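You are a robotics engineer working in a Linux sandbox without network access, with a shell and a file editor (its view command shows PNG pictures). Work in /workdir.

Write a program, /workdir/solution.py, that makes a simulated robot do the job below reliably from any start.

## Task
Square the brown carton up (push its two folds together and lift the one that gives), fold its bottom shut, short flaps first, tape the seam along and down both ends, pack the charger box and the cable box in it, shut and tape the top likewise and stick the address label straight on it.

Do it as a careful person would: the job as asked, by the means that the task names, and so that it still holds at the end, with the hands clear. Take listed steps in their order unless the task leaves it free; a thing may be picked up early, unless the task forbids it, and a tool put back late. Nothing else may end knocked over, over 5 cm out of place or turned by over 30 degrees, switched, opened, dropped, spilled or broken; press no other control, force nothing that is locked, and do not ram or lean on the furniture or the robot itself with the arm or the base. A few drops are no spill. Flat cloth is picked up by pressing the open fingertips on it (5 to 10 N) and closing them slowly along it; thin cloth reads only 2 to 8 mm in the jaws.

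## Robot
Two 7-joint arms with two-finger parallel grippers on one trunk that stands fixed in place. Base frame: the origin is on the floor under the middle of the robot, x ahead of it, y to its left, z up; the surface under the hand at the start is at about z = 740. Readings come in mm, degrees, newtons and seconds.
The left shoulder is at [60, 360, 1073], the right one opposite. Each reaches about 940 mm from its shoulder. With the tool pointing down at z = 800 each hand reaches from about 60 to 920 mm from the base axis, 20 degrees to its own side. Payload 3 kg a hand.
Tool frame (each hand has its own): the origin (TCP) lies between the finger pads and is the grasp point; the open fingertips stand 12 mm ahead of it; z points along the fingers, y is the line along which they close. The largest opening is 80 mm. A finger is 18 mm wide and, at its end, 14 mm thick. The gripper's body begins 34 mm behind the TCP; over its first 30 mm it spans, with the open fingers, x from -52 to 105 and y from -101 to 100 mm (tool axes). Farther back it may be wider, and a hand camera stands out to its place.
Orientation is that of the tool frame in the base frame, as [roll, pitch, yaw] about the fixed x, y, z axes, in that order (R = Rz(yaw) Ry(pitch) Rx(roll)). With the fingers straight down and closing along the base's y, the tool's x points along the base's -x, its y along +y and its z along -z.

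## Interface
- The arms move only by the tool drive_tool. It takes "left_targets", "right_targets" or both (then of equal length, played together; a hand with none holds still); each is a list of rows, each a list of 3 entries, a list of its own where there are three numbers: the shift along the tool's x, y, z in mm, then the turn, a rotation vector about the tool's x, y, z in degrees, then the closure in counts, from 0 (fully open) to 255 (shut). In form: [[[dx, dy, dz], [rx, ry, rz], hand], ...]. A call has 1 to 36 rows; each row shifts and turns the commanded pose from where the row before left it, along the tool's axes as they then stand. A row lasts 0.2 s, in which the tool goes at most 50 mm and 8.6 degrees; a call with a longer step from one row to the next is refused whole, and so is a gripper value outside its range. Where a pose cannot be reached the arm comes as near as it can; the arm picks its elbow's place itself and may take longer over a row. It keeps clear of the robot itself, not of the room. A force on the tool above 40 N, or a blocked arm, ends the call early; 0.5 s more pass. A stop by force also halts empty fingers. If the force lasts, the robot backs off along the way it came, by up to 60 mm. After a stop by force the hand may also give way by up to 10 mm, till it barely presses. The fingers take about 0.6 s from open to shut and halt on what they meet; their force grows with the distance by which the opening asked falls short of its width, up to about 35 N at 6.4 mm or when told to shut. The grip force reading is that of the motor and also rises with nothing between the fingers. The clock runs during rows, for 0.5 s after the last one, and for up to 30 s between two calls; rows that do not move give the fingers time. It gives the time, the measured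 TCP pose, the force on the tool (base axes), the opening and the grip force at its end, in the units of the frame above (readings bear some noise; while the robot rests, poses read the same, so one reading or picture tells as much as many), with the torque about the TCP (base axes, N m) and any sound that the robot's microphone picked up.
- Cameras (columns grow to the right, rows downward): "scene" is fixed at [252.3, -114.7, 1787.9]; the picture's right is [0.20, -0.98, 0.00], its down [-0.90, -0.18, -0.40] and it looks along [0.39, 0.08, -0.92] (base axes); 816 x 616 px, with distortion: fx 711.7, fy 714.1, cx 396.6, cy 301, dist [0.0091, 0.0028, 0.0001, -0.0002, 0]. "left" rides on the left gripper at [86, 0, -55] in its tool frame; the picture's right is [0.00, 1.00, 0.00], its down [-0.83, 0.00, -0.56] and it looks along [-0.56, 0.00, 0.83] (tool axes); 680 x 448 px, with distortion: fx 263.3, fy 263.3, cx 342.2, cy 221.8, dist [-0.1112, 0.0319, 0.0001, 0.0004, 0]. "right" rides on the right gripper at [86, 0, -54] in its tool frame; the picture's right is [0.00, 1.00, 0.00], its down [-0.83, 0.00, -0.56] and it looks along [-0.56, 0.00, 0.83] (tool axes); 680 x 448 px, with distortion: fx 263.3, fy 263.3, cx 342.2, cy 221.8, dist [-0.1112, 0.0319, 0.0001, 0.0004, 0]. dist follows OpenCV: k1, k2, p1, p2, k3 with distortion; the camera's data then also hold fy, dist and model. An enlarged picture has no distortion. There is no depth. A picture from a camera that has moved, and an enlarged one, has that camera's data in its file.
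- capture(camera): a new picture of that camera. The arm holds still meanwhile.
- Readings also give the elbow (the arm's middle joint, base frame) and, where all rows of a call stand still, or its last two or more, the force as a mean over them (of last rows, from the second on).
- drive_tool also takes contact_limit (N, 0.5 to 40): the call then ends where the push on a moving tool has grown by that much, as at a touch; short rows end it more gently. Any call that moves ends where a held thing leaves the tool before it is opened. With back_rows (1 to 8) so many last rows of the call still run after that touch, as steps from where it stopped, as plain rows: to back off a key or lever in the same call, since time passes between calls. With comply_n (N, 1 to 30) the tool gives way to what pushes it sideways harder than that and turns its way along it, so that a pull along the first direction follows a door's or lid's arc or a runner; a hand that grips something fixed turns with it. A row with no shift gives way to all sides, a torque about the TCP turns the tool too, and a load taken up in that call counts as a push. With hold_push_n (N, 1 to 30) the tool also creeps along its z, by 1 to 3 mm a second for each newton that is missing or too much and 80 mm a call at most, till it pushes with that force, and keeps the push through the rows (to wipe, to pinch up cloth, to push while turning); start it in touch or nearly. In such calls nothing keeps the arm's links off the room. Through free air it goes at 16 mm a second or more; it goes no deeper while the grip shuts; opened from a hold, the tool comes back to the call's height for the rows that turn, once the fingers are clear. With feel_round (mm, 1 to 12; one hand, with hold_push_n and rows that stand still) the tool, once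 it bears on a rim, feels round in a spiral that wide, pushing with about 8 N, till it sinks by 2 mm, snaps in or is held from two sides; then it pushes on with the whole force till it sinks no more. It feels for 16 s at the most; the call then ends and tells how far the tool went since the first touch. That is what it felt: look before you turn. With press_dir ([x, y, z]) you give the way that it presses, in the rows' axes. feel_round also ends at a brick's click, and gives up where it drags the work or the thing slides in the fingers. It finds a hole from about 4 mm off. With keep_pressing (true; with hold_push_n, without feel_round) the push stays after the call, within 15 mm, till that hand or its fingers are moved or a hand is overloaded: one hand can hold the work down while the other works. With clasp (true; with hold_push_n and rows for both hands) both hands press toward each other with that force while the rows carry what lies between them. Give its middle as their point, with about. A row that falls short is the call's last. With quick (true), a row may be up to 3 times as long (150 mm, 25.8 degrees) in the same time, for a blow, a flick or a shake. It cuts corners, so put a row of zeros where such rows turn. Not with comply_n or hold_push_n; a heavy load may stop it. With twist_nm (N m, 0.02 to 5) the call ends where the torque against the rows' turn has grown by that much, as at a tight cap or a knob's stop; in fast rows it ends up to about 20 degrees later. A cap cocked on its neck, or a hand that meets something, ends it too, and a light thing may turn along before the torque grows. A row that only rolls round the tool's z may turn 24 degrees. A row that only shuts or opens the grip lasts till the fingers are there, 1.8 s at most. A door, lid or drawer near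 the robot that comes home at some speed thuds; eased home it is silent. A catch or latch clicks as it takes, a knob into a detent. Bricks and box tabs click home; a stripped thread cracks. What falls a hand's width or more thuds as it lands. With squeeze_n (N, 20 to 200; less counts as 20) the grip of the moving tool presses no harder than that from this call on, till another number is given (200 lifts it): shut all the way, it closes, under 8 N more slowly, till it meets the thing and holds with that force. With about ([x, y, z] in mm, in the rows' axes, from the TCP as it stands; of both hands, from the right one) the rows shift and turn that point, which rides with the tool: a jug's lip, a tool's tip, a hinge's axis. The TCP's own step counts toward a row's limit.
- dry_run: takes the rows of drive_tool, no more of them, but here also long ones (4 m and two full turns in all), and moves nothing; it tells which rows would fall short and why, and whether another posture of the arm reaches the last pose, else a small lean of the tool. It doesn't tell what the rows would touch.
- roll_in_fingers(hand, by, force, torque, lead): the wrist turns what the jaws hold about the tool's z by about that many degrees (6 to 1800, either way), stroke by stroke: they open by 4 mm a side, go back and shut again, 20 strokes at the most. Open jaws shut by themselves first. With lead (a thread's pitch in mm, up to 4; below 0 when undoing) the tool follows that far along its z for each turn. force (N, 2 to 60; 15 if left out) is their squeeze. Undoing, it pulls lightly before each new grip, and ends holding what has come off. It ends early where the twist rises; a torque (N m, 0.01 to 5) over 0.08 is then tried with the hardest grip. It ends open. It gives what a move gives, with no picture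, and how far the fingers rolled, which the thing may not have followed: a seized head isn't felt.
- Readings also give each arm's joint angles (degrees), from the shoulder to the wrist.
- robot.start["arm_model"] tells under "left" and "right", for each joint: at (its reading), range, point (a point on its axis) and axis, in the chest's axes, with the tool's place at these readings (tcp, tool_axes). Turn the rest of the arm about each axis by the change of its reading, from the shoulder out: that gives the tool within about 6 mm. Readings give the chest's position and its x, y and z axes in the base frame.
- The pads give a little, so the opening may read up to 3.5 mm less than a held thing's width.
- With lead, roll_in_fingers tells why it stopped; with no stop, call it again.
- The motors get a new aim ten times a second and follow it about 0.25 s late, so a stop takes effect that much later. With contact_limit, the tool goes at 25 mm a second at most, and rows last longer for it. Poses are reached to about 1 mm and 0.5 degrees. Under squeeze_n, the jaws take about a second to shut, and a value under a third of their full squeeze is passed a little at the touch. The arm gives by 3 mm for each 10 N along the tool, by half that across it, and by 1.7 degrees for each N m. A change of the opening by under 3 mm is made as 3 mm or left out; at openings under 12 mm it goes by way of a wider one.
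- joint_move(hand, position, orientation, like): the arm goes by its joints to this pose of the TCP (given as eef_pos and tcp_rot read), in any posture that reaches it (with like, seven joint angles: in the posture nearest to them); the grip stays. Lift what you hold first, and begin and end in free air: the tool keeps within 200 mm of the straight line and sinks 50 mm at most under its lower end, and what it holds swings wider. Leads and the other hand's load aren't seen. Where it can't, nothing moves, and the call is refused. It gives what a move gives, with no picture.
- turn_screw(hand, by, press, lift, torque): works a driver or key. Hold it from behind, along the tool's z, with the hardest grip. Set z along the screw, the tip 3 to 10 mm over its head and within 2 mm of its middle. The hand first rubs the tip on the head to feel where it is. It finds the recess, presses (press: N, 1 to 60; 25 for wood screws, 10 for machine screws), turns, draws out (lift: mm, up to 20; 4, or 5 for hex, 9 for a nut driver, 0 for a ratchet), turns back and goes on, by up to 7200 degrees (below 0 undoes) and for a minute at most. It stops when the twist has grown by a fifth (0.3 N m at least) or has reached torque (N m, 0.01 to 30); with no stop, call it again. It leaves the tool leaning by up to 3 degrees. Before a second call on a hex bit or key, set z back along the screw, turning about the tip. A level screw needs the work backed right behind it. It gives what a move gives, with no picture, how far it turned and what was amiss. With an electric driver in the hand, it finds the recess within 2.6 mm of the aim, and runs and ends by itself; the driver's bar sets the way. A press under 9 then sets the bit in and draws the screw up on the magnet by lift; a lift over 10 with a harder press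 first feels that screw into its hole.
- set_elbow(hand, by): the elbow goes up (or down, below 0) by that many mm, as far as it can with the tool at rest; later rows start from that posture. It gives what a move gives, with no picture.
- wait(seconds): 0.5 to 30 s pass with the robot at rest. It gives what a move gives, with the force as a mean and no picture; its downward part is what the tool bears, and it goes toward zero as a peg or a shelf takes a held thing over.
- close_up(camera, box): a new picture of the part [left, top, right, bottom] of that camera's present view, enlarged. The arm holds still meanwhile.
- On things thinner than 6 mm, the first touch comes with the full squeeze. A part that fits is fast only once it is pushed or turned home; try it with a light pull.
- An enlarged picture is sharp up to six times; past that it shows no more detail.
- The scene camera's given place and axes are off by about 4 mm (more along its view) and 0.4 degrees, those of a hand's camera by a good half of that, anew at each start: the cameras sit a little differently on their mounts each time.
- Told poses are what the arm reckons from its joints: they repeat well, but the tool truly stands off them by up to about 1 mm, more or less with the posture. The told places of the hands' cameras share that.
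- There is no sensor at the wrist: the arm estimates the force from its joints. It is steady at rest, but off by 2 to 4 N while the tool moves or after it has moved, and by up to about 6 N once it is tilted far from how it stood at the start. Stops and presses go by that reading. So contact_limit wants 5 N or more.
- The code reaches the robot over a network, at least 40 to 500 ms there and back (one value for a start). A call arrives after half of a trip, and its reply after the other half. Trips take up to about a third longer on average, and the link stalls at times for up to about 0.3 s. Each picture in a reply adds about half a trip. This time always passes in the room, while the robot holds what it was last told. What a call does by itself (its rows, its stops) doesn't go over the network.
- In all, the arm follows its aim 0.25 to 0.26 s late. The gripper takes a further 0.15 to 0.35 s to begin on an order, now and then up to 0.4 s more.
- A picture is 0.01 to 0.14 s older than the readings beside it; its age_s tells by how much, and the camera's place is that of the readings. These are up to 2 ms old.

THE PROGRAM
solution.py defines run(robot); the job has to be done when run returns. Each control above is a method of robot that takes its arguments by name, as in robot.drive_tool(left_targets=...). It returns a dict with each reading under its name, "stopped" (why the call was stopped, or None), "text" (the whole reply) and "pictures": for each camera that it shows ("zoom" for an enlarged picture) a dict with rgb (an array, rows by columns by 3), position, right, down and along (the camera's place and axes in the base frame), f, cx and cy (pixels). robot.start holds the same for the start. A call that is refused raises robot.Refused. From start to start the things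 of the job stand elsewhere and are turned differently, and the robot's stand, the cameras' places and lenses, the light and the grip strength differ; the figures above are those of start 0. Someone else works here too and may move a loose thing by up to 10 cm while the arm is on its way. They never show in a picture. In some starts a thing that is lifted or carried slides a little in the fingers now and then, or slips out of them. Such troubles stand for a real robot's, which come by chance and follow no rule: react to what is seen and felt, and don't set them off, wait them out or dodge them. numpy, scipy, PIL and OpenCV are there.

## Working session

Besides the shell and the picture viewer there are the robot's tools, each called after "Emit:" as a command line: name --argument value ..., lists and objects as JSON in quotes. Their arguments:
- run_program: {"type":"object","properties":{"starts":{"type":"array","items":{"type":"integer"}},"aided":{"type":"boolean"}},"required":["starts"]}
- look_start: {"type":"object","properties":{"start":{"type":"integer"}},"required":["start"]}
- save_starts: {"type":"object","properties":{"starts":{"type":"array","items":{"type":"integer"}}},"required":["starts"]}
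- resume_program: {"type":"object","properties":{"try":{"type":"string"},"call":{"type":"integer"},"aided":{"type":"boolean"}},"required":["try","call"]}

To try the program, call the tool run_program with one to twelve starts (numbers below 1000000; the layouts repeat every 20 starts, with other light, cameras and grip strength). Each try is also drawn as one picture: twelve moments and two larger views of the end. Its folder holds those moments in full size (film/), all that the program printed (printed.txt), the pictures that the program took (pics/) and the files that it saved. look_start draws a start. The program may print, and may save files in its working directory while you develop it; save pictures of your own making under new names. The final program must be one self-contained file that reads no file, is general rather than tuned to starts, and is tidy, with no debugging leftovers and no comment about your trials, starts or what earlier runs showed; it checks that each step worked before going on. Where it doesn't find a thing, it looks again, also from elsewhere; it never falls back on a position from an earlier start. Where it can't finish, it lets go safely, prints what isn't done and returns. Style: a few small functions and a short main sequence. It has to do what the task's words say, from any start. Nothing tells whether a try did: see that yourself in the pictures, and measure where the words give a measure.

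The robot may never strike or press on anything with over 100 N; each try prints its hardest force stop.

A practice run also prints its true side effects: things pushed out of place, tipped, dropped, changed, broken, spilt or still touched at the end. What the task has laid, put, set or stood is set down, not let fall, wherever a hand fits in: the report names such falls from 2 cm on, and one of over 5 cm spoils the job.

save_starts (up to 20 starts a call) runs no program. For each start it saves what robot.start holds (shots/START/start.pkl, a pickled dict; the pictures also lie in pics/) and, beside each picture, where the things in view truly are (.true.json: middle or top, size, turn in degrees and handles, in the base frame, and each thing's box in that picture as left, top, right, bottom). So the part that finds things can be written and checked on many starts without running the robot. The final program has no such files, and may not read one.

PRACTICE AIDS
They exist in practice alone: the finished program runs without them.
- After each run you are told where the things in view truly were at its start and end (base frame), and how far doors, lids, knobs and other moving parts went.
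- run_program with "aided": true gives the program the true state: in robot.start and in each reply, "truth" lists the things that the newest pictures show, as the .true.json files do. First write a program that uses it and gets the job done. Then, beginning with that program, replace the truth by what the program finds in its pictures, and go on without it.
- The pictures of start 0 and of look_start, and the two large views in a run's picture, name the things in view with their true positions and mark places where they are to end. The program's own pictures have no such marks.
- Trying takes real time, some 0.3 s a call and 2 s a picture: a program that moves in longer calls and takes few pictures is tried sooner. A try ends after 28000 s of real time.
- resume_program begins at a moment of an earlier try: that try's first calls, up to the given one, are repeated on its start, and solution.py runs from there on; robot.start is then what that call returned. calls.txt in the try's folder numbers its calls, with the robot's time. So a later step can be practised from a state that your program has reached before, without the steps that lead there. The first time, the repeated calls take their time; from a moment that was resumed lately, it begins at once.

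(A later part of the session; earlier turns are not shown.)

```bash
cd /workdir/dev; cat p/3_steps.py
```

```text
# ---------------------------------------------------------------- the two small boxes

def pick_box(arms, hand, box, size, offset, pitch):
    """Takes a box by its top edges, `offset` along it, and lifts it. The camera is on its u side."""
    length, width, height = size
    grasp = tool_pose(box.at(offset, 0, height - (6 if pitch == 0 else -1)),
                      box.u * sin(pitch) - Z * cos(pitch), box.u)
    arms.fly(gap=min(80, width + 24), **{hand: shifted(grasp, 110 * Z)})
    arms.move(step=20, **{hand: [shifted(grasp, 25 * Z), grasp]})
    arms.jaws(hand, 0)
    if abs(arms.opening(hand) - width) > 6:
        raise Hitch('the box is not in the jaws')
    arms.move(step=25, **{hand: shifted(grasp, 130 * Z)})
    return grasp


def grasp_room(box, offset, label):
    """How far the hand's body and camera would stay from the label feeder at this grasp."""
    points = [box.at(offset + side, across) for side in (-19, 19) for across in (-101, -60, 60, 101)]
    points += [box.at(offset + 107), box.at(offset - 52)]
    local = np.array([[(p - label.at(14)) @ label.u, (p - label.at(14)) @ label.v] for p in points])
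    return (np.abs(local) - [72, 60]).max(axis=1).min()


def park_box(arms, name, seen, spot):
    hand = 'left' if reach('left', seen[name].at()) < 780 else 'right'
    if hand == 'right':
        arms.fly(left=(HOME['left'] + 260 * Y, DOWN))
    box = locate(arms, hand, name, seen[name])
    options = [(Place(box.x, box.y, box.yaw + flip), offset)
               for flip in (0, 180) for offset in (0, -15, 15, -30, 30)]
    box, offset = max(options, key=lambda o: min(grasp_room(*o, seen['label']), 25)
                      - abs(o[1]) / 10 - 12 * o[0].u[0])
    grasp = pick_box(arms, hand, box, BOXES[name], offset, 0)
    rest = tool_pose(spot.at(offset, 0, grasp[0][2] - TABLE + 0.5), -Z, spot.u)
    arms.fly(**{hand: shifted(rest, 130 * Z)})
    arms.move(step=25, **{hand: [shifted(rest, 15 * Z), shifted(rest, 7 * Z), rest]})
    arms.jaws(hand, min(80, BOXES[name][1] + 20))
    arms.move(**{hand: shifted(rest, 130 * Z)})
    seen[name] = spot
    if hand == 'right':
        arms.home(hand)


def clear_the_middle(arms, seen):
    """Parks both boxes at the left, first the one whose spot is freer."""
    names = list(BOXES)
    first, spot = max(((i, j) for i in (0, 1) for j in (0, 1)),
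                      key=lambda o: seen[names[1 - o[0]]].distance(PARKING[o[1]]))
    attempt(arms, park_box, names[first], seen, PARKING[spot])
    attempt(arms, park_box, names[1 - first], seen, PARKING[1 - spot])
    arms.home('left')


def pack_box(arms, seen, name, below):
    """Lays a box crosswise in the carton, on what is `below` mm high there.

    The hand's body stays above the rim, so a box that has to go deeper is held by one
    end, slanting, and is let go when its other end is down.
    """
    carton = seen['carton'] = locate(arms, 'left', 'open', seen['carton'], TOP_UP)
    box = locate(arms, 'left', name, seen[name]).facing(180)
    length, width, height = BOXES[name]
    floor = TOP_UP - SHORT_HINGE + CARD / 2 + below
    level = max(floor + height + 2, TOP_UP + SHORT_HINGE - 33)
    lever = length - 10 if below == 0 else length / 2 + 22
    slant = next(a for a in range(40) if lever * sin(a) + (height + 2) * cos(a) >= level - floor - 0.01)
    pick_box(arms, 'left', box, BOXES[name], length / 2 - lever, slant + 6)
    rest = tool_pose(carton.at(0, -10, level), carton.v * sin(6) - Z * cos(6), carton.v)
    arms.move(left=shifted(arms.aim['left'], 130 * Z))
    arms.fly(left=shifted(rest, 200 * Z))
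    arms.move(left=[shifted(rest, 40 * Z), shifted(rest, 20 * Z), shifted(rest, 8 * Z), rest], step=25, rest=1)
    arms.jaws('left', width + 14)
    arms.move(left=shifted(rest, 170 * Z), step=30)


# ---------------------------------------------------------------- squaring and turning the carton

def drag(arms, place, goal, height):
    """Slides the carton over the table under the right hand's open fingertips."""
    turn = wrap(goal.yaw - place.yaw)
    camera = 255 + wrap(place.yaw + 90 + turn / 2 - 255, 180) - turn / 2
    start = tool_pose(place.at(up=height + 6), -Z, heading(camera))
    middle = shifted(start, goal.at() - place.at())
    end = middle[0], spin(Z, turn) @ middle[1]
    arms.fly(right=shifted(start, 100 * Z), gap=80)
    arms.move(right=[shifted(start, 16 * Z), shifted(start, 8 * Z), start], step=30)
    arms.move(right=[middle, end], step=15, turn=4, rest=1)
    arms.move(right=shifted(end, 100 * Z))


def bring_flat_carton(arms, seen):
    for _ in range(4):
        flat = seen['carton'] = locate(arms, 'right', 'flat', seen['carton'])
        if flat.distance(FLAT_STATION) < 15 and abs(wrap(flat.yaw - FLAT_STATION.yaw)) < 5:
            return flat
        drag(arms, flat, FLAT_STATION, 12)
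    raise Hitch('the flat carton does not follow the fingers')


def check_cameras(arms, seen):
    flat = bring_flat_carton(arms, seen)
    arms.home('right')
    calibrate(arms, 'left', flat)
    arms.home('left')
    calibrate(arms, 'right', flat)


def square_up(arms, seen):
    """Pushes the two folds together and lifts the right one, far past square, so that it stays."""
    flat = bring_flat_carton(arms, seen)
    u, left_fold, hinge, edge = flat.u, flat.at(-170), flat.at(30, up=CARD), (-9, 0, 12)

    def stop(push, up=1.8):
        return tool_pose(left_fold + u * push + Z * up, u * sin(3) - Z * cos(3), -u, edge)

    def lift(angle, push):
        fold = hinge + (2 * HALF_WIDTH - push) * (u * cos(angle) + Z * sin(angle))
        return tool_pose(fold + Z * np.interp(angle, [2, 12], [0.8, 0]), -Z, u, edge)

    def opened(angle):
        push = np.interp(angle, [8, 25], [11, 3])
        if angle > 48:  # the left hand gives way to the rising wall
            push = min(push, (59 * cos(angle) - 3) / sin(angle) - 39 if angle < 100 else -56 - (angle - 100) * 12)
        return (stop(max(push, -170), np.interp(angle, [100, 110], [1.8, 100])),
                lift(angle, np.interp(angle, [8, 25, 45, 60, 100, 125], [11, 6, 6, 8, 8, 2])))

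    arms.fly(left=stop(-12, 120), right=shifted(lift(2, -12), 120 * Z), gap=50)
    arms.both([(stop(-12), lift(2, -12))], step=25, rest=1)
    arms.both([(stop(11), lift(2, 11))], step=3, rest=1)
    angles = np.interp(np.arange(1, 41), [0, 8, 16, 24, 32, 40], [2, 16, 45, 80, 110, 133])
    arms.both([opened(angle) for angle in angles[:24]])
    arms.both([opened(angle) for angle in angles[24:]])
    arms.robot.wait(seconds=8)
    arms.move(right=[lift(angle, np.interp(angle, [90, 120], [-4, 0])) for angle in np.linspace(130, 78, 14)])
    arms.both([(stop(-170, 260), shifted(arms.aim['right'], 70 * u + 110 * Z))])
    arms.home('left')
    front = flat.at(-70)
    tube = seen['carton'] = locate(arms, 'right', 'tube', Place(front[0], front[1], flat.yaw, 90))
    if abs(tube.shape[0] - 90) > 15:
        raise Hitch('the carton does not stay square')


def tip_over(arms, start, end, axis, half, outline, rolls, leans, skew=0.0):
    """Clasps the carton between the fingertips of both hands and turns it about `axis`.

    The clasp goes from `start` to above `end`. `outline` holds the carton's corners as seen
    from the clasp; `rolls` and `leans` are the hands' first and last roll and lean.
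    """
    def clasp(point, part, gap):
        turn = spin(axis, part * (rolls[1] - rolls[0]))
        lean = np.interp(part, [0, 1], leans)
        turn = turn @ spin(np.cross(axis, Z), skew)
        camera = turn @ spin(axis, rolls[0]) @ Z
        return [tool_pose(point + side * axis * (half + gap + 9 * abs(sin(lean))),
                          -side * turn @ axis * cos(lean) - camera * sin(lean), camera, (0, 0, 12))
                for side in (1, -1)]

    def carried(part, lift):
        point = start + (end - start) * part
        point[2] = TABLE + lift - min((spin(axis, part * (rolls[1] - rolls[0])) @ c)[2] for c in outline)
        return point

    left, right = clasp(start + 130 * Z, 0, 60)
    arms.fly(left=left, right=right, gap=50)
    arms.both([clasp(start, 0, 40), clasp(start, 0, 12)], step=30)
    arms.both([clasp(start, 0, -6)], step=4, rest=1)
    arms.both([clasp(carried(part, 8), part, -6) for part in np.linspace(0, 1, 1 + abs(rolls[1] - rolls[0]) // 5)])
    arms.both([clasp(carried(1, -1), 1, -6)], step=4, rest=1)
    arms.both([clasp(carried(1, -1), 1, 12)], step=6)
    arms.both([clasp(carried(1, 20), 1, 60), clasp(carried(1, 170), 1, 90)])
    arms.home()


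def stand_bottom_up(arms, seen):
    tube = seen['carton']
    skew = 90 - tube.shape[0]
    grip = tube.at(97 * sin(skew) / cos(skew), -15, 100)
    outline = [tube.v * (along + 15) + Z * (up - 100) for along in (-122, 122) for up in (0, 143)]
    end = FLAP_STATION.at() - tube.v * 28
    end += tube.u * ((grip - end) @ tube.u)
    tip_over(arms, grip, end, -tube.u, HALF_LENGTH + CARD, outline, (-15, 75), (15, 15), skew)
    middle = end - tube.v * 28
    seen['carton'] = locate(arms, 'left', 'open', Place(middle[0], middle[1], tube.yaw + 180, 0, 0), BOTTOM_UP)


def turn_over(arms, seen):
    carton = seen['carton'] = locate(arms, 'left', 'shut', seen['carton'].shaped(), BOTTOM_UP)
    outline = [carton.u * along + Z * (up - 105) for along in (-103, 103) for up in (0, BOTTOM_UP + TOP_UP)]
    tip_over(arms, carton.at(up=105), carton.at(), carton.v, HALF_WIDTH + CARD, outline, (-180, 0), (-15, 15))
    seen['carton'] = locate(arms, 'left', 'open', Place(carton.x, carton.y, carton.yaw, 0, 0), TOP_UP)


# ---------------------------------------------------------------- flaps

def on_flap(hinge, out, angle, radius, off=0.0):
    """A point `off` outside a flap's inner face; the flap's angle is 0 upright and 90 shut."""
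    return hinge + radius * (Z * cos(angle) - out * sin(angle)) + off * (out * cos(angle) + Z * sin(angle))


def fingertip(point, out, tilt, edge):
    """The pose of a hand that leans outward by `tilt`, with an edge of its fingertips on `point`."""
    return tool_pose(point, -out * sin(tilt) - Z * cos(tilt), out * cos(tilt) - Z * sin(tilt), (edge, 0, 12))


def hinges(carton, middle, long):
    """For the left hand and the right: the middle of its flap's hinge, and the way out from there."""
    out, half, up = (carton.v, HALF_WIDTH, LONG_HINGE) if long else (carton.u, HALF_LENGTH, SHORT_HINGE)
    return [(carton.at(up=middle + up) + side * half * out, side * out) for side in (1, -1)]


def spread_flaps(arms, seen, middle, long):
    """Bends two opposite flaps outward, so that they stay out of the way."""
    carton, far = seen['carton'], -95 if long else -60

    def pair(angle, radius, tilt, off):
        return [fingertip(on_flap(hinge, out, angle, radius, off), out, tilt, 9)
                for hinge, out in hinges(carton, middle, long)]

    left, right = pair(0, 150, 35, 40)
    arms.fly(left=left, right=right, gap=0)
    arms.both([pair(0, 100, 35, -15), pair(0, 50, 35, -22)], step=30)
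    arms.both([pair(angle, 50, np.interp(angle, [-90, -20], [5, 35]), np.interp(angle, [-30, 0], [0, -15]))
               for angle in np.linspace(0, far, 9)[1:]] + [pair(far + 35, 60, 5, -5), pair(-30, 170, 5, 0)])
    arms.home()
    expected = carton.shaped(far / 2, 0) if long else carton.shaped(carton.shape[0], far / 2)
    carton = seen['carton'] = locate(arms, 'left', 'open', expected, middle)
    if carton.shape[0 if long else 1] > far / 4:
        raise Hitch('the flaps do not stay open')


def fold_short_flaps(arms, seen, middle):
    """Folds the short flaps in, far past shut, so that they stay shut."""
    carton = seen['carton'] = locate(arms, 'left', 'open', seen['carton'], middle)
    first = min(carton.shape[1], 0) - 12

    def pair(angle, lift=0.0):
        def point(hinge, out):
            if angle < 0:
                return on_flap(hinge, out, angle, FLAP, CARD) - 20 * Z
            return on_flap(hinge, out, angle, np.interp(angle, [80, 100], [50, 32]), CARD)
        return [fingertip(point(hinge, out) + lift * Z, out, np.interp(angle, [90, 140], [10, 0]),
                          np.interp(angle, [75, 85], [-9, 9])) for hinge, out in hinges(carton, middle, False)]

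    left, right = pair(first, 90)
    arms.fly(left=left, right=right, gap=0)
    arms.both([pair(first)], step=30)
    arms.both([pair(angle) for angle in np.r_[np.arange(first + 9, 165, 9.3), 168]], rest=13)
    arms.both([pair(150), pair(120), pair(90, 5), pair(30, 90)])
    arms.home()


def swing(arms, seen, middle, goal):
    """Pinches a spread long flap with the right hand and slides the carton round to `goal`."""
    carton = locate(arms, 'left', 'open', seen['carton'], middle)
    arms.home('left')
    hinge, out = hinges(carton, middle, True)[1]
    point = on_flap(hinge, out, carton.shape[0], 54, CARD / 2)
    up = on_flap(0, out, carton.shape[0], 1)
    grasp = tool_pose(point, -up, -carton.u)
    arms.fly(right=tool_pose(point + 120 * Z, -Z, -carton.u), gap=50)
    arms.move(right=[shifted(grasp, 30 * up + 8 * Z), grasp], step=25)
    arms.jaws('right', 0)
    if not 1 < arms.opening('right') < 7:
        raise Hitch('the flap is not in the jaws')
    turn = wrap(goal.yaw - carton.yaw)
    arms.move(rest=1, right=[(carton.at(up=1) + (goal.at() - carton.at()) * part
                              + spin(Z, turn * part) @ (point - carton.at()), spin(Z, turn * part) @ grasp[1])
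                             for part in np.linspace(0, 1, 14)[1:]])
    arms.jaws('right', 50)
    point, axes = arms.aim['right']
    arms.move(right=(point - 30 * axes[:, 2] + 8 * Z, axes))
    arms.fly(right=tool_pose(point + 120 * Z, -Z, axes[:, 0]))
    arms.home('right')
    seen['carton'] = locate(arms, 'left', 'open', Place(goal.x, goal.y, goal.yaw, *carton.shape), middle)
    if abs(wrap(seen['carton'].yaw - goal.yaw)) > 8 or seen['carton'].distance(goal) > 25:
        raise Hitch('the carton did not follow the hand')


def on_top(carton, middle, along, across, up, side=1):
    """The pose of a fingertip on the shut flaps, the hand leaning far out to its side."""
    return fingertip(carton.at(along, across, middle + TOP_UP + up), side * carton.v, 55, 9)


def fold_long_flaps(arms, seen, middle):
    """Shuts the long flaps and leaves the left hand pressing on the seam."""
    carton = seen['carton']
    first = carton.shape[0] - 12

    def pair(angle, gap=0.0, lift=0.0):
        poses = []
        for (hinge, out), last in zip(hinges(carton, middle, True), (48, 34)):
            hinge = hinge + HOLD * carton.u
            point = (on_flap(hinge, out, angle, FLAP, CARD) - 20 * Z if angle < 0 else
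                     on_flap(hinge, out, angle, np.interp(angle, [0, 40, 90], [51, 49, last]), CARD))
            poses.append(fingertip(point + gap * out + lift * Z, out, np.interp(angle, [0, 80], [0, 55]),
                                   np.interp(angle, [40, 65], [-9, 9])))
        return poses

    left, right = pair(first, 15, 100)
    arms.fly(left=left, right=right, gap=0)
    arms.both([pair(first, 15)], step=30)
    arms.both([pair(angle) for angle in np.linspace(first, 92, 16)])
    arms.move(left=[on_top(carton, middle, HOLD, across, up) for across, up in ((22, 2), (-6, 2), (-6, -8))],
              right=on_top(carton, middle, HOLD, -36, -3, -1), step=8, rest=1)
    arms.move(right=[on_top(carton, middle, HOLD, -50, 20, -1), on_top(carton, middle, HOLD, -140, 130, -1)])
    arms.home('right')


# ---------------------------------------------------------------- tape

def gun_grasp(gun, up=0.0):
    return tool_pose(gun.at(*GUN_GRIP) + up * Z, -Z, -gun.u)


def pick_gun(arms, seen):
    gun = seen['gun'] = locate(arms, 'right', 'gun', seen['gun'])
    arms.fly(right=gun_grasp(gun, 90), gap=70)
    arms.move(right=[gun_grasp(gun, 40), gun_grasp(gun)], step=15)
    arms.jaws('right', 0)
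    if abs(arms.opening('right') - 22) > 4:
        raise Hitch('the tape gun is not in the jaws')
    arms.move(right=[gun_grasp(gun, 15), gun_grasp(gun, 60), gun_grasp(GUN_STATION, 260)], step=30)


def put_gun_down(arms, place):
    arms.move(right=gun_grasp(GUN_STATION, 260), step=35, turn=6)
    arms.move(right=[gun_grasp(place, up) for up in (60, 20, 10, 5, 1)], step=30, rest=1)
    arms.jaws('right', 70)
    arms.move(right=gun_grasp(place, 150))
    arms.home('right')


def roller_pose(carton, top, along, down, face, tilt, press=0.0, pull=0.0, gap=0.0):
    """The hand's pose that sets the gun's roller on the carton, allowing for the arm's give.

    `face` is the angle of the surface's normal: 0 on the far wall, 90 on top, 180 on the
    near wall. `tilt` is the angle from the way of travel along the top up to the gun's handle.
    """
    normal = carton.u * cos(face) + Z * sin(face)
    travel = Z * cos(face) - carton.u * sin(face)
    handle = Z * sin(tilt) - carton.u * cos(tilt)
    roller = carton.at(along, 0, top - down) + normal * (ROLLER_RADIUS + gap)
    point, axes = tool_pose(roller, carton.v, handle, ROLLER)
    force, lever = press * normal - pull * travel, roller - point
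    return point - 0.2 * force - 2.97e-5 * np.cross(np.cross(lever, force), lever), axes


def lay_tape(arms, carton, middle):
    """Rolls one strip up the far wall, along the seam and down the near wall, and cuts it."""
    top, end, drop = middle + TOP_UP - 0.5, HALF_LENGTH + CARD, 52

    def roll(*poses, step=10):
        arms.move(right=[roller_pose(carton, top, *pose) for pose in poses], step=step, turn=4, rest=1)
        return arms.heard

    arms.move(right=shifted(roller_pose(carton, top, end, -70, 0, LEAD, 0, 0, 20), -170 * carton.v), step=35, turn=6)
    roll((end, -70, 0, LEAD, 0, 0, 20), (end, drop, 0, LEAD, 0, 0, 18), step=30)
    heard = [roll((end, drop, 0, LEAD, 0, 0, 3), (end, drop, 0, LEAD, 10, 0), step=6),
             roll((end, drop - 10, 0, LEAD, 9, 3), (end, 4, 0, LEAD, 9, 3)),
             roll((end, 0, 0, LEAD, 0, 3), (end, 0, 45, LEAD, 0, 3, 8), (end - 4, 0, 90, LEAD, 0, 3, 10),
                  (end - 5, 0, 90, LEAD, 12, 1)),
             roll((end - 10, 0, 90, LEAD, 12, 3), (HOLD + 103, 0, 90, LEAD, 12, 3))]
    arms.move(step=15, left=[on_top(carton, middle, *spot) for spot in
                             ((HOLD, -6, 15), (HOLD, 50, 15), (-10, 52, 12), (-10, 52, -9))])
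    roll(*[(HOLD + 103, 0, 90, tilt, 3, 0) for tilt in np.linspace(LEAD, TRAIL, 13)])
    heard += [roll((HOLD + 98, 0, 90, TRAIL, 12, 3), (4 - end, 0, 90, TRAIL, 12, 3)),
              roll((-end, 0, 90, TRAIL, 0, 3), (-end, 0, 135, TRAIL, 0, 3, 10), (-end, 8, 180, TRAIL, 0, 3, 12),
                   (-end, 10, 180, TRAIL, 12, 1)),
              roll((-end, 14, 180, TRAIL, 12, 3), (-end, drop, 180, TRAIL, 12, 3))]
    cut = roll((-end, drop, 180, 55, 6, 0))
    roll((-end, drop, 180, 55, 0, 0, 20), (-end, -60, 180, 70, 0, 0, 45), step=25)
    arms.move(right=shifted(roller_pose(carton, top, -60, -70, 180, 90), -200 * carton.v), step=35, turn=6)
    print('   tape', heard, cut, arms.heard)
    return 'snap' not in ''.join(heard) and all('rip' in part for part in heard[1:])


def tape_seam(arms, seen, middle):
    carton = seen['carton']
    sound = lay_tape(arms, carton, middle)
    arms.move(left=[on_top(carton, middle, -10, 60, 30), on_top(carton, middle, -10, 160, 150)])
    put_gun_down(arms, seen['gun'])
    arms.home('left')


# ---------------------------------------------------------------- label

def pick_label(arms, seen):
    """Pinches the end that stands out from the feeder, bending it up about its crease."""
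    label = seen['label'] = locate(arms, 'left', 'label', seen['label'])
    fingers = label.u * cos(40) - Z * sin(40)
    crease = label.at(LABEL_TAB - LABEL_LENGTH / 2, 0, FEEDER_HEIGHT + 1)
    grasp = tool_pose(crease - 32 * fingers, fingers, label.v)
    back = shifted(grasp, -25 * label.u)
    arms.fly(left=shifted(back, 130 * Z), gap=66)
    arms.move(left=shifted(back, 30 * Z))
    arms.move(left=[back, grasp], step=10)
    arms.jaws('left', 0)
    arms.move(left=[shifted(grasp, 25 * Z - 15 * label.u), shifted(grasp, 170 * Z - 50 * label.u)], step=15)


def stick_label(arms, seen):
    """Lays the label along the seam while the right hand holds the carton, and presses it down."""
    carton = seen['carton'] = locate(arms, 'right', 'shut', seen['carton'].shaped(), TOP_UP)
    top = 2 * TOP_UP
    if carton.distance(LABEL_STATION) > 25:
        drag(arms, carton, LABEL_STATION, top + 2)
        carton = seen['carton'] = locate(arms, 'right', 'shut', LABEL_STATION, TOP_UP)
    arms.fly(right=on_top(carton, TOP_UP, 70, -70, 90, -1), gap=0)
    arms.move(right=[on_top(carton, TOP_UP, 70, -55, up, -1) for up in (15, 5, -4)], step=25)
    pick_label(arms, seen)

    def lay(along, up, slope):
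        fingers = carton.u * cos(slope) - Z * sin(slope)
        return tool_pose(carton.at(along - LABEL_LENGTH / 2, ASIDE, top + up) - 32 * fingers, fingers, carton.v)

    arms.fly(left=lay(66, 130, 42), step=30)
    arms.move(left=lay(66, 70, 42), step=20, rest=2)
    arms.move(left=[lay(64, 55, 44), lay(48, 30, 55), lay(38, 0, 62)], step=5, rest=2)
    arms.jaws('left', 14)
    arms.move(left=[lay(14, 3, 62), lay(0, 3, 62)], step=4)
    arms.move(left=lay(0, 60, 62))
    arms.move(right=[on_top(carton, TOP_UP, 70, -60, 25, -1), on_top(carton, TOP_UP, 70, -170, 150, -1)])

    def press(along, up):
        return tool_pose(carton.at(along, ASIDE, top + up), -Z, -carton.u, (0, 0, 12))

    arms.fly(left=press(45, 40), gap=36)
    arms.move(left=[press(along, up) for along in (45, 22, 0, -22, -45) for up in (10, 1, -3.5, -3.5, 10)], step=12)
    arms.move(left=press(-45, 150))
    arms.home()
```

```bash
cd /workdir/dev; cat p/2_see.py; cat p/4_main.py; cat p/5_dev.py; cat p/6_peek.py; cat build.sh res.sh
```

```text
# ---------------------------------------------------------------- seeing

FINGER_ROW = 282  # below this row a hand's camera sees its own fingers
# For each kind of thing: its colour, the height to aim at, the distance and slant to look from.
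KINDS = {'flat': ('card', 8, 470, 19), 'tube': ('card', 90, 470, 36), 'open': ('card', 50, 440, 19),
         'shut': ('card', 40, 400, 19), 'gun': ('red', 40, 340, 19), 'label': ('white', 75, 240, 19),
         'charger': ('blue', 25, 280, 19), 'cable': ('orange', 20, 280, 19)}


def block(along, across, up):
    return np.array(list(itertools.product(along, across, up)), float)


def outline(kind, shape, middle):
    """The convex parts of a thing, each as its corners (along, across, up)."""
    length, width, span = HALF_LENGTH + CARD, HALF_WIDTH + CARD, LONG_HINGE + FLAP
    if kind == 'flat':
        return [block((-170, 170), (-span + 1, span - 1), (0, 8))]
    if kind == 'tube':
        base = block((-length, length), (-span + 1, span - 1), [0])
        return [np.r_[base, base + [2 * HALF_WIDTH * cos(shape[0]), 0, 2 * width * sin(shape[0])]]]
    if kind == 'shut':
        return [block((-length, length), (-width, width), (0, middle + TOP_UP))]
    if kind == 'open':
        parts = [block((-length, length), (-width, width), (0, middle + SHORT_HINGE))]
        for angle, out, half, side, up in ((shape[0], Y, HALF_WIDTH, X * (HALF_LENGTH - CARD), LONG_HINGE),
                                           (shape[1], X, HALF_LENGTH, Y * (HALF_WIDTH - CARD), SHORT_HINGE)):
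            parts += [np.array([on_flap(way * half + (middle + up) * Z + end * side, way, angle, radius, off)
                                for end, radius, off in block((-1, 1), (0, FLAP), (0, CARD))])
                      for way in (out, -out)]
        return parts
    if kind == 'gun':
        ring = np.array([heading(angle) for angle in range(0, 360, 15)])
        handle = ring[:, [2, 0, 1]] * [0, 12, 19] + [0, -16, 29]
        return [np.r_[handle - 152 * X, handle - 26 * X], 35.5 * ring + [36, 8.5, 53]]
    if kind == 'label':
        return [block((-LABEL_LENGTH / 2, LABEL_LENGTH / 2), (-LABEL_WIDTH / 2, LABEL_WIDTH / 2),
                      [middle or FEEDER_HEIGHT])]
    length, width, height = BOXES[kind]
    return [block((-length / 2, length / 2), (-width / 2, width / 2), (middle, middle + height))]


class View:
    """A picture from a hand's camera, freed of distortion, with its colours told from the table's."""

    def __init__(self, picture, offset=0.0):
        self.lens = np.array([[picture['f'], 0, picture['cx']], [0, picture['fy'], picture['cy']], [0, 0, 1]])
        self.eye = picture['position'] + offset
        self.axes = np.column_stack([picture['right'], picture['down'], picture['along']])
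        rgb = cv2.undistort(picture['rgb'], self.lens, picture['dist'])[:FINGER_ROW]
        r, g, b = cv2.split(np.log(cv2.GaussianBlur(rgb.astype(np.float32), (0, 0), 0.7) + 4))
        table = b - r >= min(0.2, np.percentile(b - r, 90))
        red, blue, light = (tone - np.median(tone[table]) for tone in (r - g, b - g, g))
        self.light = light
        self.masks = {'card': (blue < -0.42) & (red < 0.76),
                      'red': (red > 0.62) & (red + 0.8 * blue > 0.42),
                      'orange': (red > 0.6) & (red + 0.8 * blue < 0.42),
                      'blue': blue - red > 0.3,
                      'white': (light > 0.3) & (blue < -0.08) & (blue > -0.4)}

    def pixels(self, points):
        seen = (points - self.eye) @ self.axes @ self.lens.T
        return seen[..., :2] / np.maximum(seen[..., 2:], 1)

    def point(self, pixel, up):
        ray = self.axes @ np.linalg.solve(self.lens, [*pixel, 1])
        return self.eye + ray * (TABLE + up - self.eye[2]) / ray[2]

    def draw(self, place, parts):
        canvas = np.zeros(self.light.shape, np.uint8)
        for part in parts:
            corners = self.pixels(place.at() + part @ np.array([place.u, place.v, Z]))
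            hull = cv2.convexHull(np.round(16 * corners).astype(np.int32))
            cv2.fillConvexPoly(canvas, hull, 255, cv2.LINE_AA, 4)
        return canvas

    def blobs(self, colour):
        """The largest patches of a colour, their holes filled."""
        mask = self.masks[colour].astype(np.uint8)
        solid = cv2.morphologyEx(mask, cv2.MORPH_OPEN, np.ones((3, 3)))
        mask = cv2.morphologyEx(mask & cv2.dilate(solid, np.ones((11, 11))) if colour in ('blue', 'orange') else
                                cv2.dilate(solid, cv2.getStructuringElement(cv2.MORPH_CROSS, (3, 3))) if colour == 'card' else solid,
                                cv2.MORPH_CLOSE, np.ones((5, 5)))
        contours = [contour for contour in cv2.findContours(mask, cv2.RETR_EXTERNAL, cv2.CHAIN_APPROX_SIMPLE)[0]
                    if cv2.contourArea(contour) > 150]
        contours = sorted(contours, key=cv2.contourArea, reverse=True)[:6]
        if colour in ('blue', 'orange', 'white'):
            contours = [cv2.convexHull(contour) for contour in contours]
        groups = [contours[:2]] if colour == 'red' and contours else [[contour] for contour in contours]
        return [cv2.drawContours(np.zeros_like(mask), group, -1, 255, cv2.FILLED) for group in groups]

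    def find(self, kind, guess=Place(0, 0, 0), middle=0.0):
        """The place where the thing's outline best covers a patch of its colour, or None."""
        colour, up = KINDS[kind][:2]

        def drawn(numbers):
            return self.draw(Place(*numbers), outline(kind, numbers[3:], middle))

        def misfit(numbers, blob):
            difference = cv2.blur(cv2.subtract(drawn(numbers), blob, dtype=cv2.CV_32F), (7, 7))
            return cv2.norm(difference, cv2.NORM_L2SQR) / cv2.norm(blob, cv2.NORM_L2SQR)

        def centre(image):
            sums = cv2.moments(image)
            return self.point(np.array([sums['m10'], sums['m01']]) / max(sums['m00'], 1), up + middle)[:2]

        def refined(numbers, blob):
            for size in (20, 6, 2):
                simplex = numbers + size * np.eye(len(numbers) + 1, len(numbers))
                numbers = minimize(misfit, numbers, (blob,), 'Nelder-Mead', options={
                    'initial_simplex': simplex, 'xatol': size / 20, 'fatol': 1, 'maxfev': 200}).x
            return misfit(numbers, blob), tuple(numbers)

        fits = []
        for blob in self.blobs(colour):
            spot = centre(blob)
            starts = [np.r_[2 * spot - centre(drawn([*spot, yaw, *guess.shape])), yaw, guess.shape]
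                      for yaw in guess.yaw + np.arange(0, 360, 15)]
            costs = [misfit(start, blob) for start in starts]
            fits += [refined(starts[i], blob) for i in {0, np.argmin(costs)} if costs[i] < 0.8]
        self.misfit, numbers = min(fits, default=(1, ()))
        if self.misfit > 0.1:
            return None
        return self.by_slits(Place(*numbers)) if kind == 'flat' else Place(*numbers)

    def by_slits(self, flat):
        """Turns the flat carton's u to the fold that gives: the dark slits between the flaps lie off the other way."""
        def light(slit):
            points = block(np.arange(-8, 9) + slit, np.r_[-112:-58:3, 60:114:3], [8]) @ [flat.u, flat.v, Z]
            spots = self.pixels(flat.at() + points).astype(np.float32).reshape(17, -1, 2)
            return cv2.remap(self.light, spots, None, cv2.INTER_LINEAR, borderMode=cv2.BORDER_REPLICATE).mean(axis=1)

        return Place(flat.x, flat.y, flat.yaw + (0 if np.ptp(light(-30)) > np.ptp(light(30)) else 180))


def view_pose(hand, point, distance, slant=19, side=0):
    """A pose from which the hand's camera sees the point: from the robot, or turned to its own side."""
    lean = max(slant - 19, np.interp(reach(hand, point), [620, 820], [0, 18]))
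    ahead = heading(-HANDS[hand] * side)
    eye = point + distance * (Z * cos(lean + 19) - ahead * sin(lean + 19))
    return tool_pose(eye, ahead * sin(lean) - Z * cos(lean), -ahead, CAMERA)


def snap(arms, hand):
    picture = arms.robot.capture(camera=hand)['pictures'][hand]
    return View(picture, arms.pose(hand)[1] @ arms.camera_offset[hand])


def look(arms, hand, kind, guess, middle=0.0, farther=0.0, side=0):
    _, up, distance, slant = KINDS[kind]
    arms.fly(**{hand: view_pose(hand, guess.at(up=up + middle), distance + farther, slant, side)})
    return snap(arms, hand).find(kind, guess, middle)


def locate(arms, hand, kind, guess, middle=0.0):
    """Finds a thing from close above; if it is not where it was, looks from farther off and from the side."""
    wider = [(guess, 100, 0), (guess, 100, 70), (Place(600, 200 * HANDS[hand], 0, *guess.shape), 150, 0)]
    for _ in range(4):
        found = look(arms, hand, kind, guess, middle)
        if found and found.distance(guess) < 45:
            return found if kind in ('flat', 'gun') else found.facing(guess.yaw)
        while wider and not found:
            spot, farther, side = wider.pop(0)
            found = look(arms, hand, kind, spot, middle, farther, side)
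        if not found:
            break
        guess = found.facing(guess.yaw)
    raise Hitch(f'no {kind} thing is to be seen')


def survey(arms):
    """Finds all five things roughly, with both hands' cameras."""
    seen = {}
    for x, left, right in ((640, 110, -400), (740, 220, -300), (520, 30, -480)):
        arms.fly(left=view_pose('left', np.array([x, left, TABLE]), 540),
                 right=view_pose('right', np.array([x, right, TABLE]), 540))
        views = {hand: snap(arms, hand) for hand in HANDS}
        for kind in ('flat', 'gun', 'label', 'charger', 'cable'):
            for hand in ('right', 'left') if kind in ('flat', 'gun') else HANDS:
                seen[kind] = seen.get(kind) or views[hand].find(kind)
        if all(seen.values()):
            arms.home('right')
            seen['carton'], seen['label'] = seen.pop('flat'), seen['label'].facing(0)
            return seen
    raise Hitch('not found: ' + ', '.join(kind for kind in seen if not seen[kind]))


def calibrate(arms, hand, flat):
    """Learns how the camera sits on its mount: its error turns with the hand, the carton stays."""
    places, turns = [], []
    for side in (100, 0):
        places.append(look(arms, hand, 'flat', flat, side=side))
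        turns.append(arms.pose(hand)[1][:2, :2])
    if all(places):
        offset = np.linalg.solve(turns[0] - turns[1], (places[1].at() - places[0].at())[:2])
        if np.linalg.norm(offset) < 10:
            arms.camera_offset[hand][:2] += offset


def attempt(arms, step, *details):
    return step(arms, *details)


JOB = [
    ('clearing the middle of the table', clear_the_middle),
    ('setting up the cameras', check_cameras),
    ('squaring the carton', square_up),
    ('standing it bottom up', stand_bottom_up),
    ('opening the long bottom flaps', spread_flaps, BOTTOM_UP, True),
    ('folding the short bottom flaps', fold_short_flaps, BOTTOM_UP),
    ('turning it for the tape', swing, BOTTOM_UP, TAPE_STATION),
    ('folding the long bottom flaps', fold_long_flaps, BOTTOM_UP),
    ('taking the tape gun', pick_gun),
    ('taping the bottom', tape_seam, BOTTOM_UP),
    ('turning the carton over', turn_over),
    ('opening the long top flaps', spread_flaps, TOP_UP, True),
    ('turning it for packing', swing, TOP_UP, FLAP_STATION),
    ('opening the short top flaps', spread_flaps, TOP_UP, False),
    ('packing the charger box', pack_box, 'charger', 0),
    ('packing the cable box', pack_box, 'cable', BOXES['charger'][2]),
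    ('folding the short top flaps', fold_short_flaps, TOP_UP),
    ('turning it for the tape again', swing, TOP_UP, TAPE_STATION),
    ('folding the long top flaps', fold_long_flaps, TOP_UP),
    ('taking the tape gun again', pick_gun),
    ('taping the top', tape_seam, TOP_UP),
    ('sticking the label on', stick_label)]


def run(robot):
    arms = Arms(robot)
    seen = survey(arms)
    for _, step, *details in JOB:
        attempt(arms, step, seen, *details)


# ---- DEV
import pickle, sys, traceback
_look, _snap, _attempt = look, snap, attempt
def snap(arms, hand):
    r = arms.robot.capture(camera=hand); picture = r['pictures'][hand]
    arms.shot = dict(pic=picture, offset=arms.pose(hand)[1] @ arms.camera_offset[hand], truth=r.get('truth'))
    return View(picture, arms.shot['offset'])
def look(arms, hand, kind, guess, middle=0.0, farther=0.0, side=0):
    _, up, distance, slant = KINDS[kind]
    arms.fly(**{hand: view_pose(hand, guess.at(up=up + middle), distance + farther, slant, side)})
    v = snap(arms, hand); p = v.find(kind, guess, middle); n = arms.robot._n - 1 + BASE
    pickle.dump(dict(arms.shot, kind=kind, shape=guess.shape, yaw=guess.yaw, middle=middle, found=p and (p.x, p.y, p.yaw, *p.shape)), open(f'look_{n:03d}.pkl', 'wb'))
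    print(f"#{n} t{arms.reply['clock']:.0f} {hand[0]} {kind}", 'NONE' if not p else ','.join(f'{a:.0f}' for a in (p.x, p.y, wrap(p.yaw), *p.shape)), f'({100 * v.misfit:.1f})')
    return p
_cal = calibrate
def calibrate(arms, hand, flat):
    _cal(arms, hand, flat); print('cal', hand, arms.camera_offset[hand].round(1))
LOG = open('log.txt', 'w')
_drive = Arms.drive
def drive(self, rows, touch):
    try:
        return _drive(self, rows, touch)
    finally:
        f = [s for s in traceback.extract_stack() if s.name not in ('drive', 'move', 'both', 'fly', 'jaws', 'home', 'roll')][-1]
        r = self.reply
        print(f"#{self.robot._n - 1 + BASE} t{r['clock']:.0f} {f.name}:{f.lineno}", *[f"{h[0].upper()}{np.round(r[h + '_eef_pos']).astype(int).tolist()} F{np.round(r[h + '_force']).astype(int).tolist()} T{np.round(r[h + '_torque'], 1).tolist()} o{r[h + '_opening']:.0f}".replace(', ', ',') for h in rows],
              *[l for l in r['text'].split('\n') if l.startswith(('heard', 'stopped')) or 'short by' in l], file=LOG, flush=True)
Arms.drive = drive
BASE, STATE, STOP = 0, None, 99
def run(robot):
    arms = Arms(robot)
    if STATE:
        import base64
        first, seen, aim, arms.gap, arms.camera_offset, extra = pickle.loads(base64.b64decode(STATE))
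        seen = {k: Place(*v) for k, v in seen.items()}; arms.aim.update(aim); arms.__dict__.update(extra)
    else:
        first, seen = 0, survey(arms)
    for i, (name, step, *details) in list(enumerate(JOB))[first:STOP + 1]:
        n = robot._n - 1 + BASE
        extra = {k: v for k, v in arms.__dict__.items() if k in ('load',)}
        pickle.dump((i, {k: (p.x, p.y, p.yaw, *p.shape) for k, p in seen.items()}, arms.aim, arms.gap, arms.camera_offset, extra), open(f'state_{n:03d}.pkl', 'wb'))
        print(f'== {i} {step.__name__} @{n}'); print(f'== {i} {name} @{n}', file=LOG)
        if i == STOP: break
        try:
            attempt(arms, step, seen, *details)
        except Hitch as e:
            print('HITCH', [f'{s.name}:{s.lineno}' for s in traceback.extract_tb(e.__traceback__)][2:5], e); return
def peek(arms, seen, middle, top=False):
    c=seen['carton']
    tgt=c.at(-103,0,middle+20); arms.fly(left=view_pose('left',tgt,230,50)); arms.robot.close_up(camera='left',box=[220,60,460,240])
    tgt=c.at(103,0,middle+20); eye=tgt+c.u*110+Z*220+c.v*40; f=(tgt-eye)/np.linalg.norm(tgt-eye)
    arms.fly(left=tool_pose(tgt+c.u*90+Z*230,-Z,X,CAMERA)); arms.robot.close_up(camera='left',box=[220,60,460,240])
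    if top:
        arms.fly(left=view_pose('left',c.at(up=107),300)); arms.robot.close_up(camera='left',box=[180,20,500,280])
    arms.home('left')
#!/bin/bash
# build.sh [main file] [dev file]
cd /workdir/dev/p
cat 1_base.py 2_see.py 3_steps.py ${1:-4_main.py} ${2-5_dev.py} > /workdir/solution.py
python -m py_compile /workdir/solution.py && wc -l /workdir/solution.py
#!/bin/bash
# res.sh TRYNUMBER CALL [STOP]
/workdir/dev/build.sh
f=$(ls /workdir/runs/$1_*/state_$(printf %03d $2).pkl)
echo "BASE, STOP, STATE = $2, ${3:-99}, '$(base64 -w0 $f)'" >> /workdir/solution.py
```

```bash
cd /workdir; ls runs | tail -20; ls runs/045_start1; cat runs/045_start1/printed.txt | tail -30; nproc; free -g
```

```text
028_start9
029_start9
030_start9
031_start9
032_start9
033_start9
034_start18
035_start18
036_start18
037_start18
038_start18
039_start9
040_start9
041_start9
042_start9
043_start9
044_start9
045_start0
045_start1
045_start2
calls.txt
film
film.png
log.txt
look_006.pkl
look_016.pkl
look_027.pkl
look_033.pkl
look_035.pkl
look_038.pkl
look_040.pkl
look_043.pkl
look_045.pkl
look_047.pkl
look_058.pkl
look_068.pkl
look_074.pkl
look_076.pkl
look_083.pkl
look_094.pkl
look_102.pkl
look_130.pkl
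look_132.pkl
pics
printed.txt
solution.py
state_004.pkl
state_025.pkl
state_045.pkl
state_058.pkl
state_068.pkl
state_074.pkl
state_081.pkl
state_094.pkl
state_100.pkl
state_106.pkl
state_128.pkl
#27 t49 r flat 608,-186,-107 (0.4)
#33 t61 r flat 473,-111,-104 (0.2)
#35 t64 r flat 473,-111,-104 (0.4)
#38 t70 l flat 470,-114,-104 (0.4)
#40 t74 l flat 476,-112,-104 (0.4)
cal left [3.4 1.3 0. ]
#43 t81 r flat 476,-114,-105 (0.5)
#45 t85 r flat 474,-111,-104 (0.4)
cal right [-2.2 -0.6  0. ]
== 2 square_up @45
#47 t87 r flat 476,-111,-104 (0.4)
#58 t125 r tube 495,-45,-105,90 (0.7)
== 3 stand_bottom_up @58
#68 t154 l open 452,-31,75,1,1 (0.4)
== 4 spread_flaps @68
#74 t173 l open 450,-30,75,-44,1 (0.3)
== 5 fold_short_flaps @74
#76 t175 l open 450,-30,75,-44,1 (0.3)
== 6 swing @81
#83 t196 l open 449,-30,75,-44,69 (0.2)
#94 t222 l open 534,-41,7,-44,88 (0.5)
== 7 fold_long_flaps @94
== 8 pick_gun @100
#102 t242 r gun 648,-482,8 (0.9)
== 9 tape_seam @106
   tape ['', '', '', '', '', '', '']  
== 10 turn_over @128
#130 t320 l shut 475,50,7 (1.4)
#132 t322 l shut 475,50,8 (1.9)
HITCH ['turn_over:594', 'tip_over:570', 'both:197'] stopped in row 6 (left hand): the force on the tool passed its limit at 40 N (the readings are from after the stop); the commanded pose is now the measured one
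2
               total        used        free      shared  buff/cache   available
Mem:               3           0           3           0           0           3
Swap:              0           0           0
```

```bash
cd /workdir; for s in 0 1; do echo start $s; grep -A32 '== 8' runs/045_start$s/log.txt; done; echo; grep -A32 '== 8' runs/043_start9/log.txt | head -40; ls runs/04*/log.txt; grep -l lay_tape runs/04*/log.txt
```

```text
start 0
== 8 taking the tape gun @100
#101 t244 look:883 R[542,-410,1047] F[-1,1,0] T[-0.2,-0.1,0.1] o0
#103 t246 pick_gun:722 R[534,-451,857] F[-2,1,0] T[-0.1,-0.4,0.1] o70
#104 t248 pick_gun:723 R[534,-451,767] F[-2,-1,1] T[0.1,-0.3,0.2] o70
#105 t251 pick_gun:724 R[533,-451,766] F[-2,0,1] T[0.0,-0.1,0.2] o22
#106 t254 pick_gun:727 R[538,-445,1026] F[-2,-1,-6] T[0.0,-0.0,0.2] o22
== 9 taping the bottom @106
#107 t259 lay_tape:761 R[778,-184,1156] F[-4,-3,-3] T[0.2,-0.0,-0.2] o22
#108 t262 lay_tape:762 R[756,-16,1034] F[-2,-1,-4] T[0.2,0.1,0.1] o22
#109 t264 lay_tape:763 R[729,-20,1039] F[4,0,-5] T[0.5,-1.0,0.0] o22 heard: rip
#110 t266 lay_tape:764 R[729,-20,1088] F[1,-2,-5] T[0.4,-0.8,-0.2] o22 heard: rip
#111 t268 lay_tape:765 R[728,-19,1093] F[0,-1,2] T[0.0,-0.4,-0.2] o22 heard: rip
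#112 t270 lay_tape:767 R[679,-25,1106] F[12,0,21] T[0.4,-1.4,0.2] o26
#113 t273 lay_tape:768 L[519,12,927] F[2,0,24] T[-0.1,0.2,-0.3] o0
#114 t281 lay_tape:770 R[450,-50,1066] F[-2,-3,-4] T[0.4,0.3,-0.1] o22 heard: snap
#115 t282 lay_tape:770 R[445,-51,1062] F[0,-2,-1] T[-0.0,0.2,0.1] o22
#116 t286 lay_tape:771 R[292,-69,1056] F[-1,-1,4] T[0.1,-1.0,-0.1] o22 heard: rip, rip
#117 t288 lay_tape:772 R[294,-69,1050] F[-3,-2,0] T[0.1,-0.4,-0.2] o23 heard: rip, rip
#118 t290 lay_tape:774 R[293,-68,1009] F[-5,-1,11] T[0.0,-1.8,-0.2] o28 heard: rip
#119 t292 lay_tape:775 R[348,-62,1048] F[-5,-1,13] T[0.4,-2.1,-0.1] o31 heard: rip
#120 t295 lay_tape:776 R[345,-63,1167] F[-3,-2,-4] T[0.2,0.2,-0.1] o22 heard: rip
#121 t297 lay_tape:777 R[523,-243,1176] F[-3,-2,-5] T[0.3,0.1,-0.1] o22 heard: snap
#122 t299 tape_seam:785 L[506,119,1078] F[1,-1,1] T[0.0,-0.0,-0.2] o0
#123 t304 put_gun_down:731 R[538,-445,1027] F[-2,0,-4] T[-0.0,0.1,0.1] o22
#124 t307 put_gun_down:732 R[533,-452,768] F[-2,1,-5] T[-0.1,-0.3,0.2] o22
#125 t309 put_gun_down:733 R[533,-451,768] F[-3,-1,-1] T[0.3,-0.5,0.2] o70
#126 t311 put_gun_down:734 R[534,-452,916] F[-2,1,-2] T[0.0,-0.2,0.2] o70
#127 t313 put_gun_down:735 R[428,-379,1118] F[-2,-1,-1] T[0.2,-0.3,0.1] o70
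#128 t316 tape_seam:787 L[429,329,1119] F[2,-2,-2] T[0.2,0.1,-0.0] o0
== 10 turning the carton over @128
#129 t318 look:883 L[491,-42,1223] F[0,0,1] T[-0.2,-0.0,0.1] o0
#131 t320 look:883 L[383,-58,1223] F[1,0,-2] T[-0.0,0.0,-0.1] o0
#133 t325 tip_over:569 L[408,88,978] F[2,2,1] T[0.0,-0.0,-0.3] o50 R[451,-200,979] F[-2,-2,0] T[0.2,-0.1,0.1] o50
start 1
== 8 taking the tape gun @100
#101 t242 look:883 R[621,-482,1046] F[0,-1,0] T[0.1,-0.1,0.0] o0
#103 t245 pick_gun:722 R[600,-505,856] F[0,-1,0] T[0.1,0.0,-0.1] o70
#104 t247 pick_gun:723 R[600,-505,766] F[0,0,1] T[0.0,0.1,-0.0] o70
#105 t250 pick_gun:724 R[600,-505,766] F[1,0,1] T[0.0,0.3,-0.1] o22
#106 t253 pick_gun:727 R[540,-445,1026] F[-1,-2,-5] T[0.1,0.2,-0.0] o22
== 9 taping the bottom @106
#107 t259 lay_tape:761 R[779,-181,1156] F[-2,0,-4] T[-0.0,0.4,-0.7] o22
#108 t262 lay_tape:762 R[755,-12,1034] F[-2,0,-5] T[0.0,0.3,-0.7] o22
#109 t264 lay_tape:763 R[727,-17,1038] F[2,0,-3] T[0.0,-0.3,-0.8] o23
#110 t266 lay_tape:764 R[727,-16,1087] F[0,-1,-3] T[0.2,-0.0,-0.8] o23
#111 t268 lay_tape:765 R[726,-16,1093] F[1,0,0] T[0.2,0.1,-0.9] o22
#112 t270 lay_tape:767 R[677,-24,1092] F[3,1,-3] T[0.2,-0.5,-1.0] o28
#113 t273 lay_tape:768 L[517,14,928] F[-7,2,30] T[1.5,0.1,0.2] o0
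#114 t281 lay_tape:770 R[450,-52,1067] F[1,0,0] T[0.1,-0.2,-1.1] o22
#115 t282 lay_tape:770 R[445,-53,1062] F[0,-1,0] T[0.2,-0.2,-1.1] o22
#116 t287 lay_tape:771 R[291,-73,1053] F[-1,0,2] T[0.2,-0.2,-0.6] o23
#117 t289 lay_tape:772 R[294,-72,1049] F[-2,0,-1] T[0.1,0.0,-0.7] o24
#118 t291 lay_tape:774 R[293,-72,1007] F[-3,-1,4] T[0.2,-0.8,-0.8] o29
#119 t293 lay_tape:775 R[347,-65,1044] F[-4,-1,4] T[0.4,-0.7,-0.7] o32
#120 t296 lay_tape:776 R[345,-66,1166] F[-2,0,-4] T[0.1,0.4,-0.6] o22
#121 t298 lay_tape:777 R[525,-244,1175] F[-2,1,-4] T[-0.1,0.4,-0.8] o22
#122 t300 tape_seam:785 L[503,122,1076] F[-2,4,-2] T[-0.4,-0.4,0.1] o0
#123 t304 put_gun_down:731 R[540,-446,1026] F[0,0,-3] T[-0.0,0.4,0.1] o22
#124 t308 put_gun_down:732 R[601,-506,767] F[0,0,1] T[-0.1,-0.2,-0.1] o22
#125 t310 put_gun_down:733 R[600,-505,766] F[0,0,0] T[0.0,0.0,-0.0] o70
#126 t312 put_gun_down:734 R[601,-506,915] F[0,0,-1] T[0.1,0.0,-0.1] o70
#127 t314 put_gun_down:735 R[430,-380,1119] F[-1,-1,0] T[0.1,-0.1,-0.1] o70
#128 t317 tape_seam:787 L[430,331,1118] F[0,-1,1] T[0.2,-0.1,0.1] o0
== 10 turning the carton over @128
#129 t320 look:883 L[488,-40,1222] F[0,0,-1] T[0.1,0.0,-0.1] o0
#131 t322 look:883 L[430,50,1222] F[0,0,-1] T[0.0,-0.1,0.0] o0
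#133 t328 tip_over:569 L[455,195,976] F[-1,6,0] T[-0.1,-0.3,0.0] o50 R[495,-96,977] F[-3,0,0] T[-0.1,0.1,-0.7] o50

runs/041_start9/log.txt
runs/042_start9/log.txt
runs/043_start9/log.txt
runs/044_start9/log.txt
runs/045_start0/log.txt
runs/045_start1/log.txt
runs/045_start2/log.txt
runs/041_start9/log.txt
runs/042_start9/log.txt
runs/043_start9/log.txt
runs/045_start0/log.txt
runs/045_start1/log.txt
```

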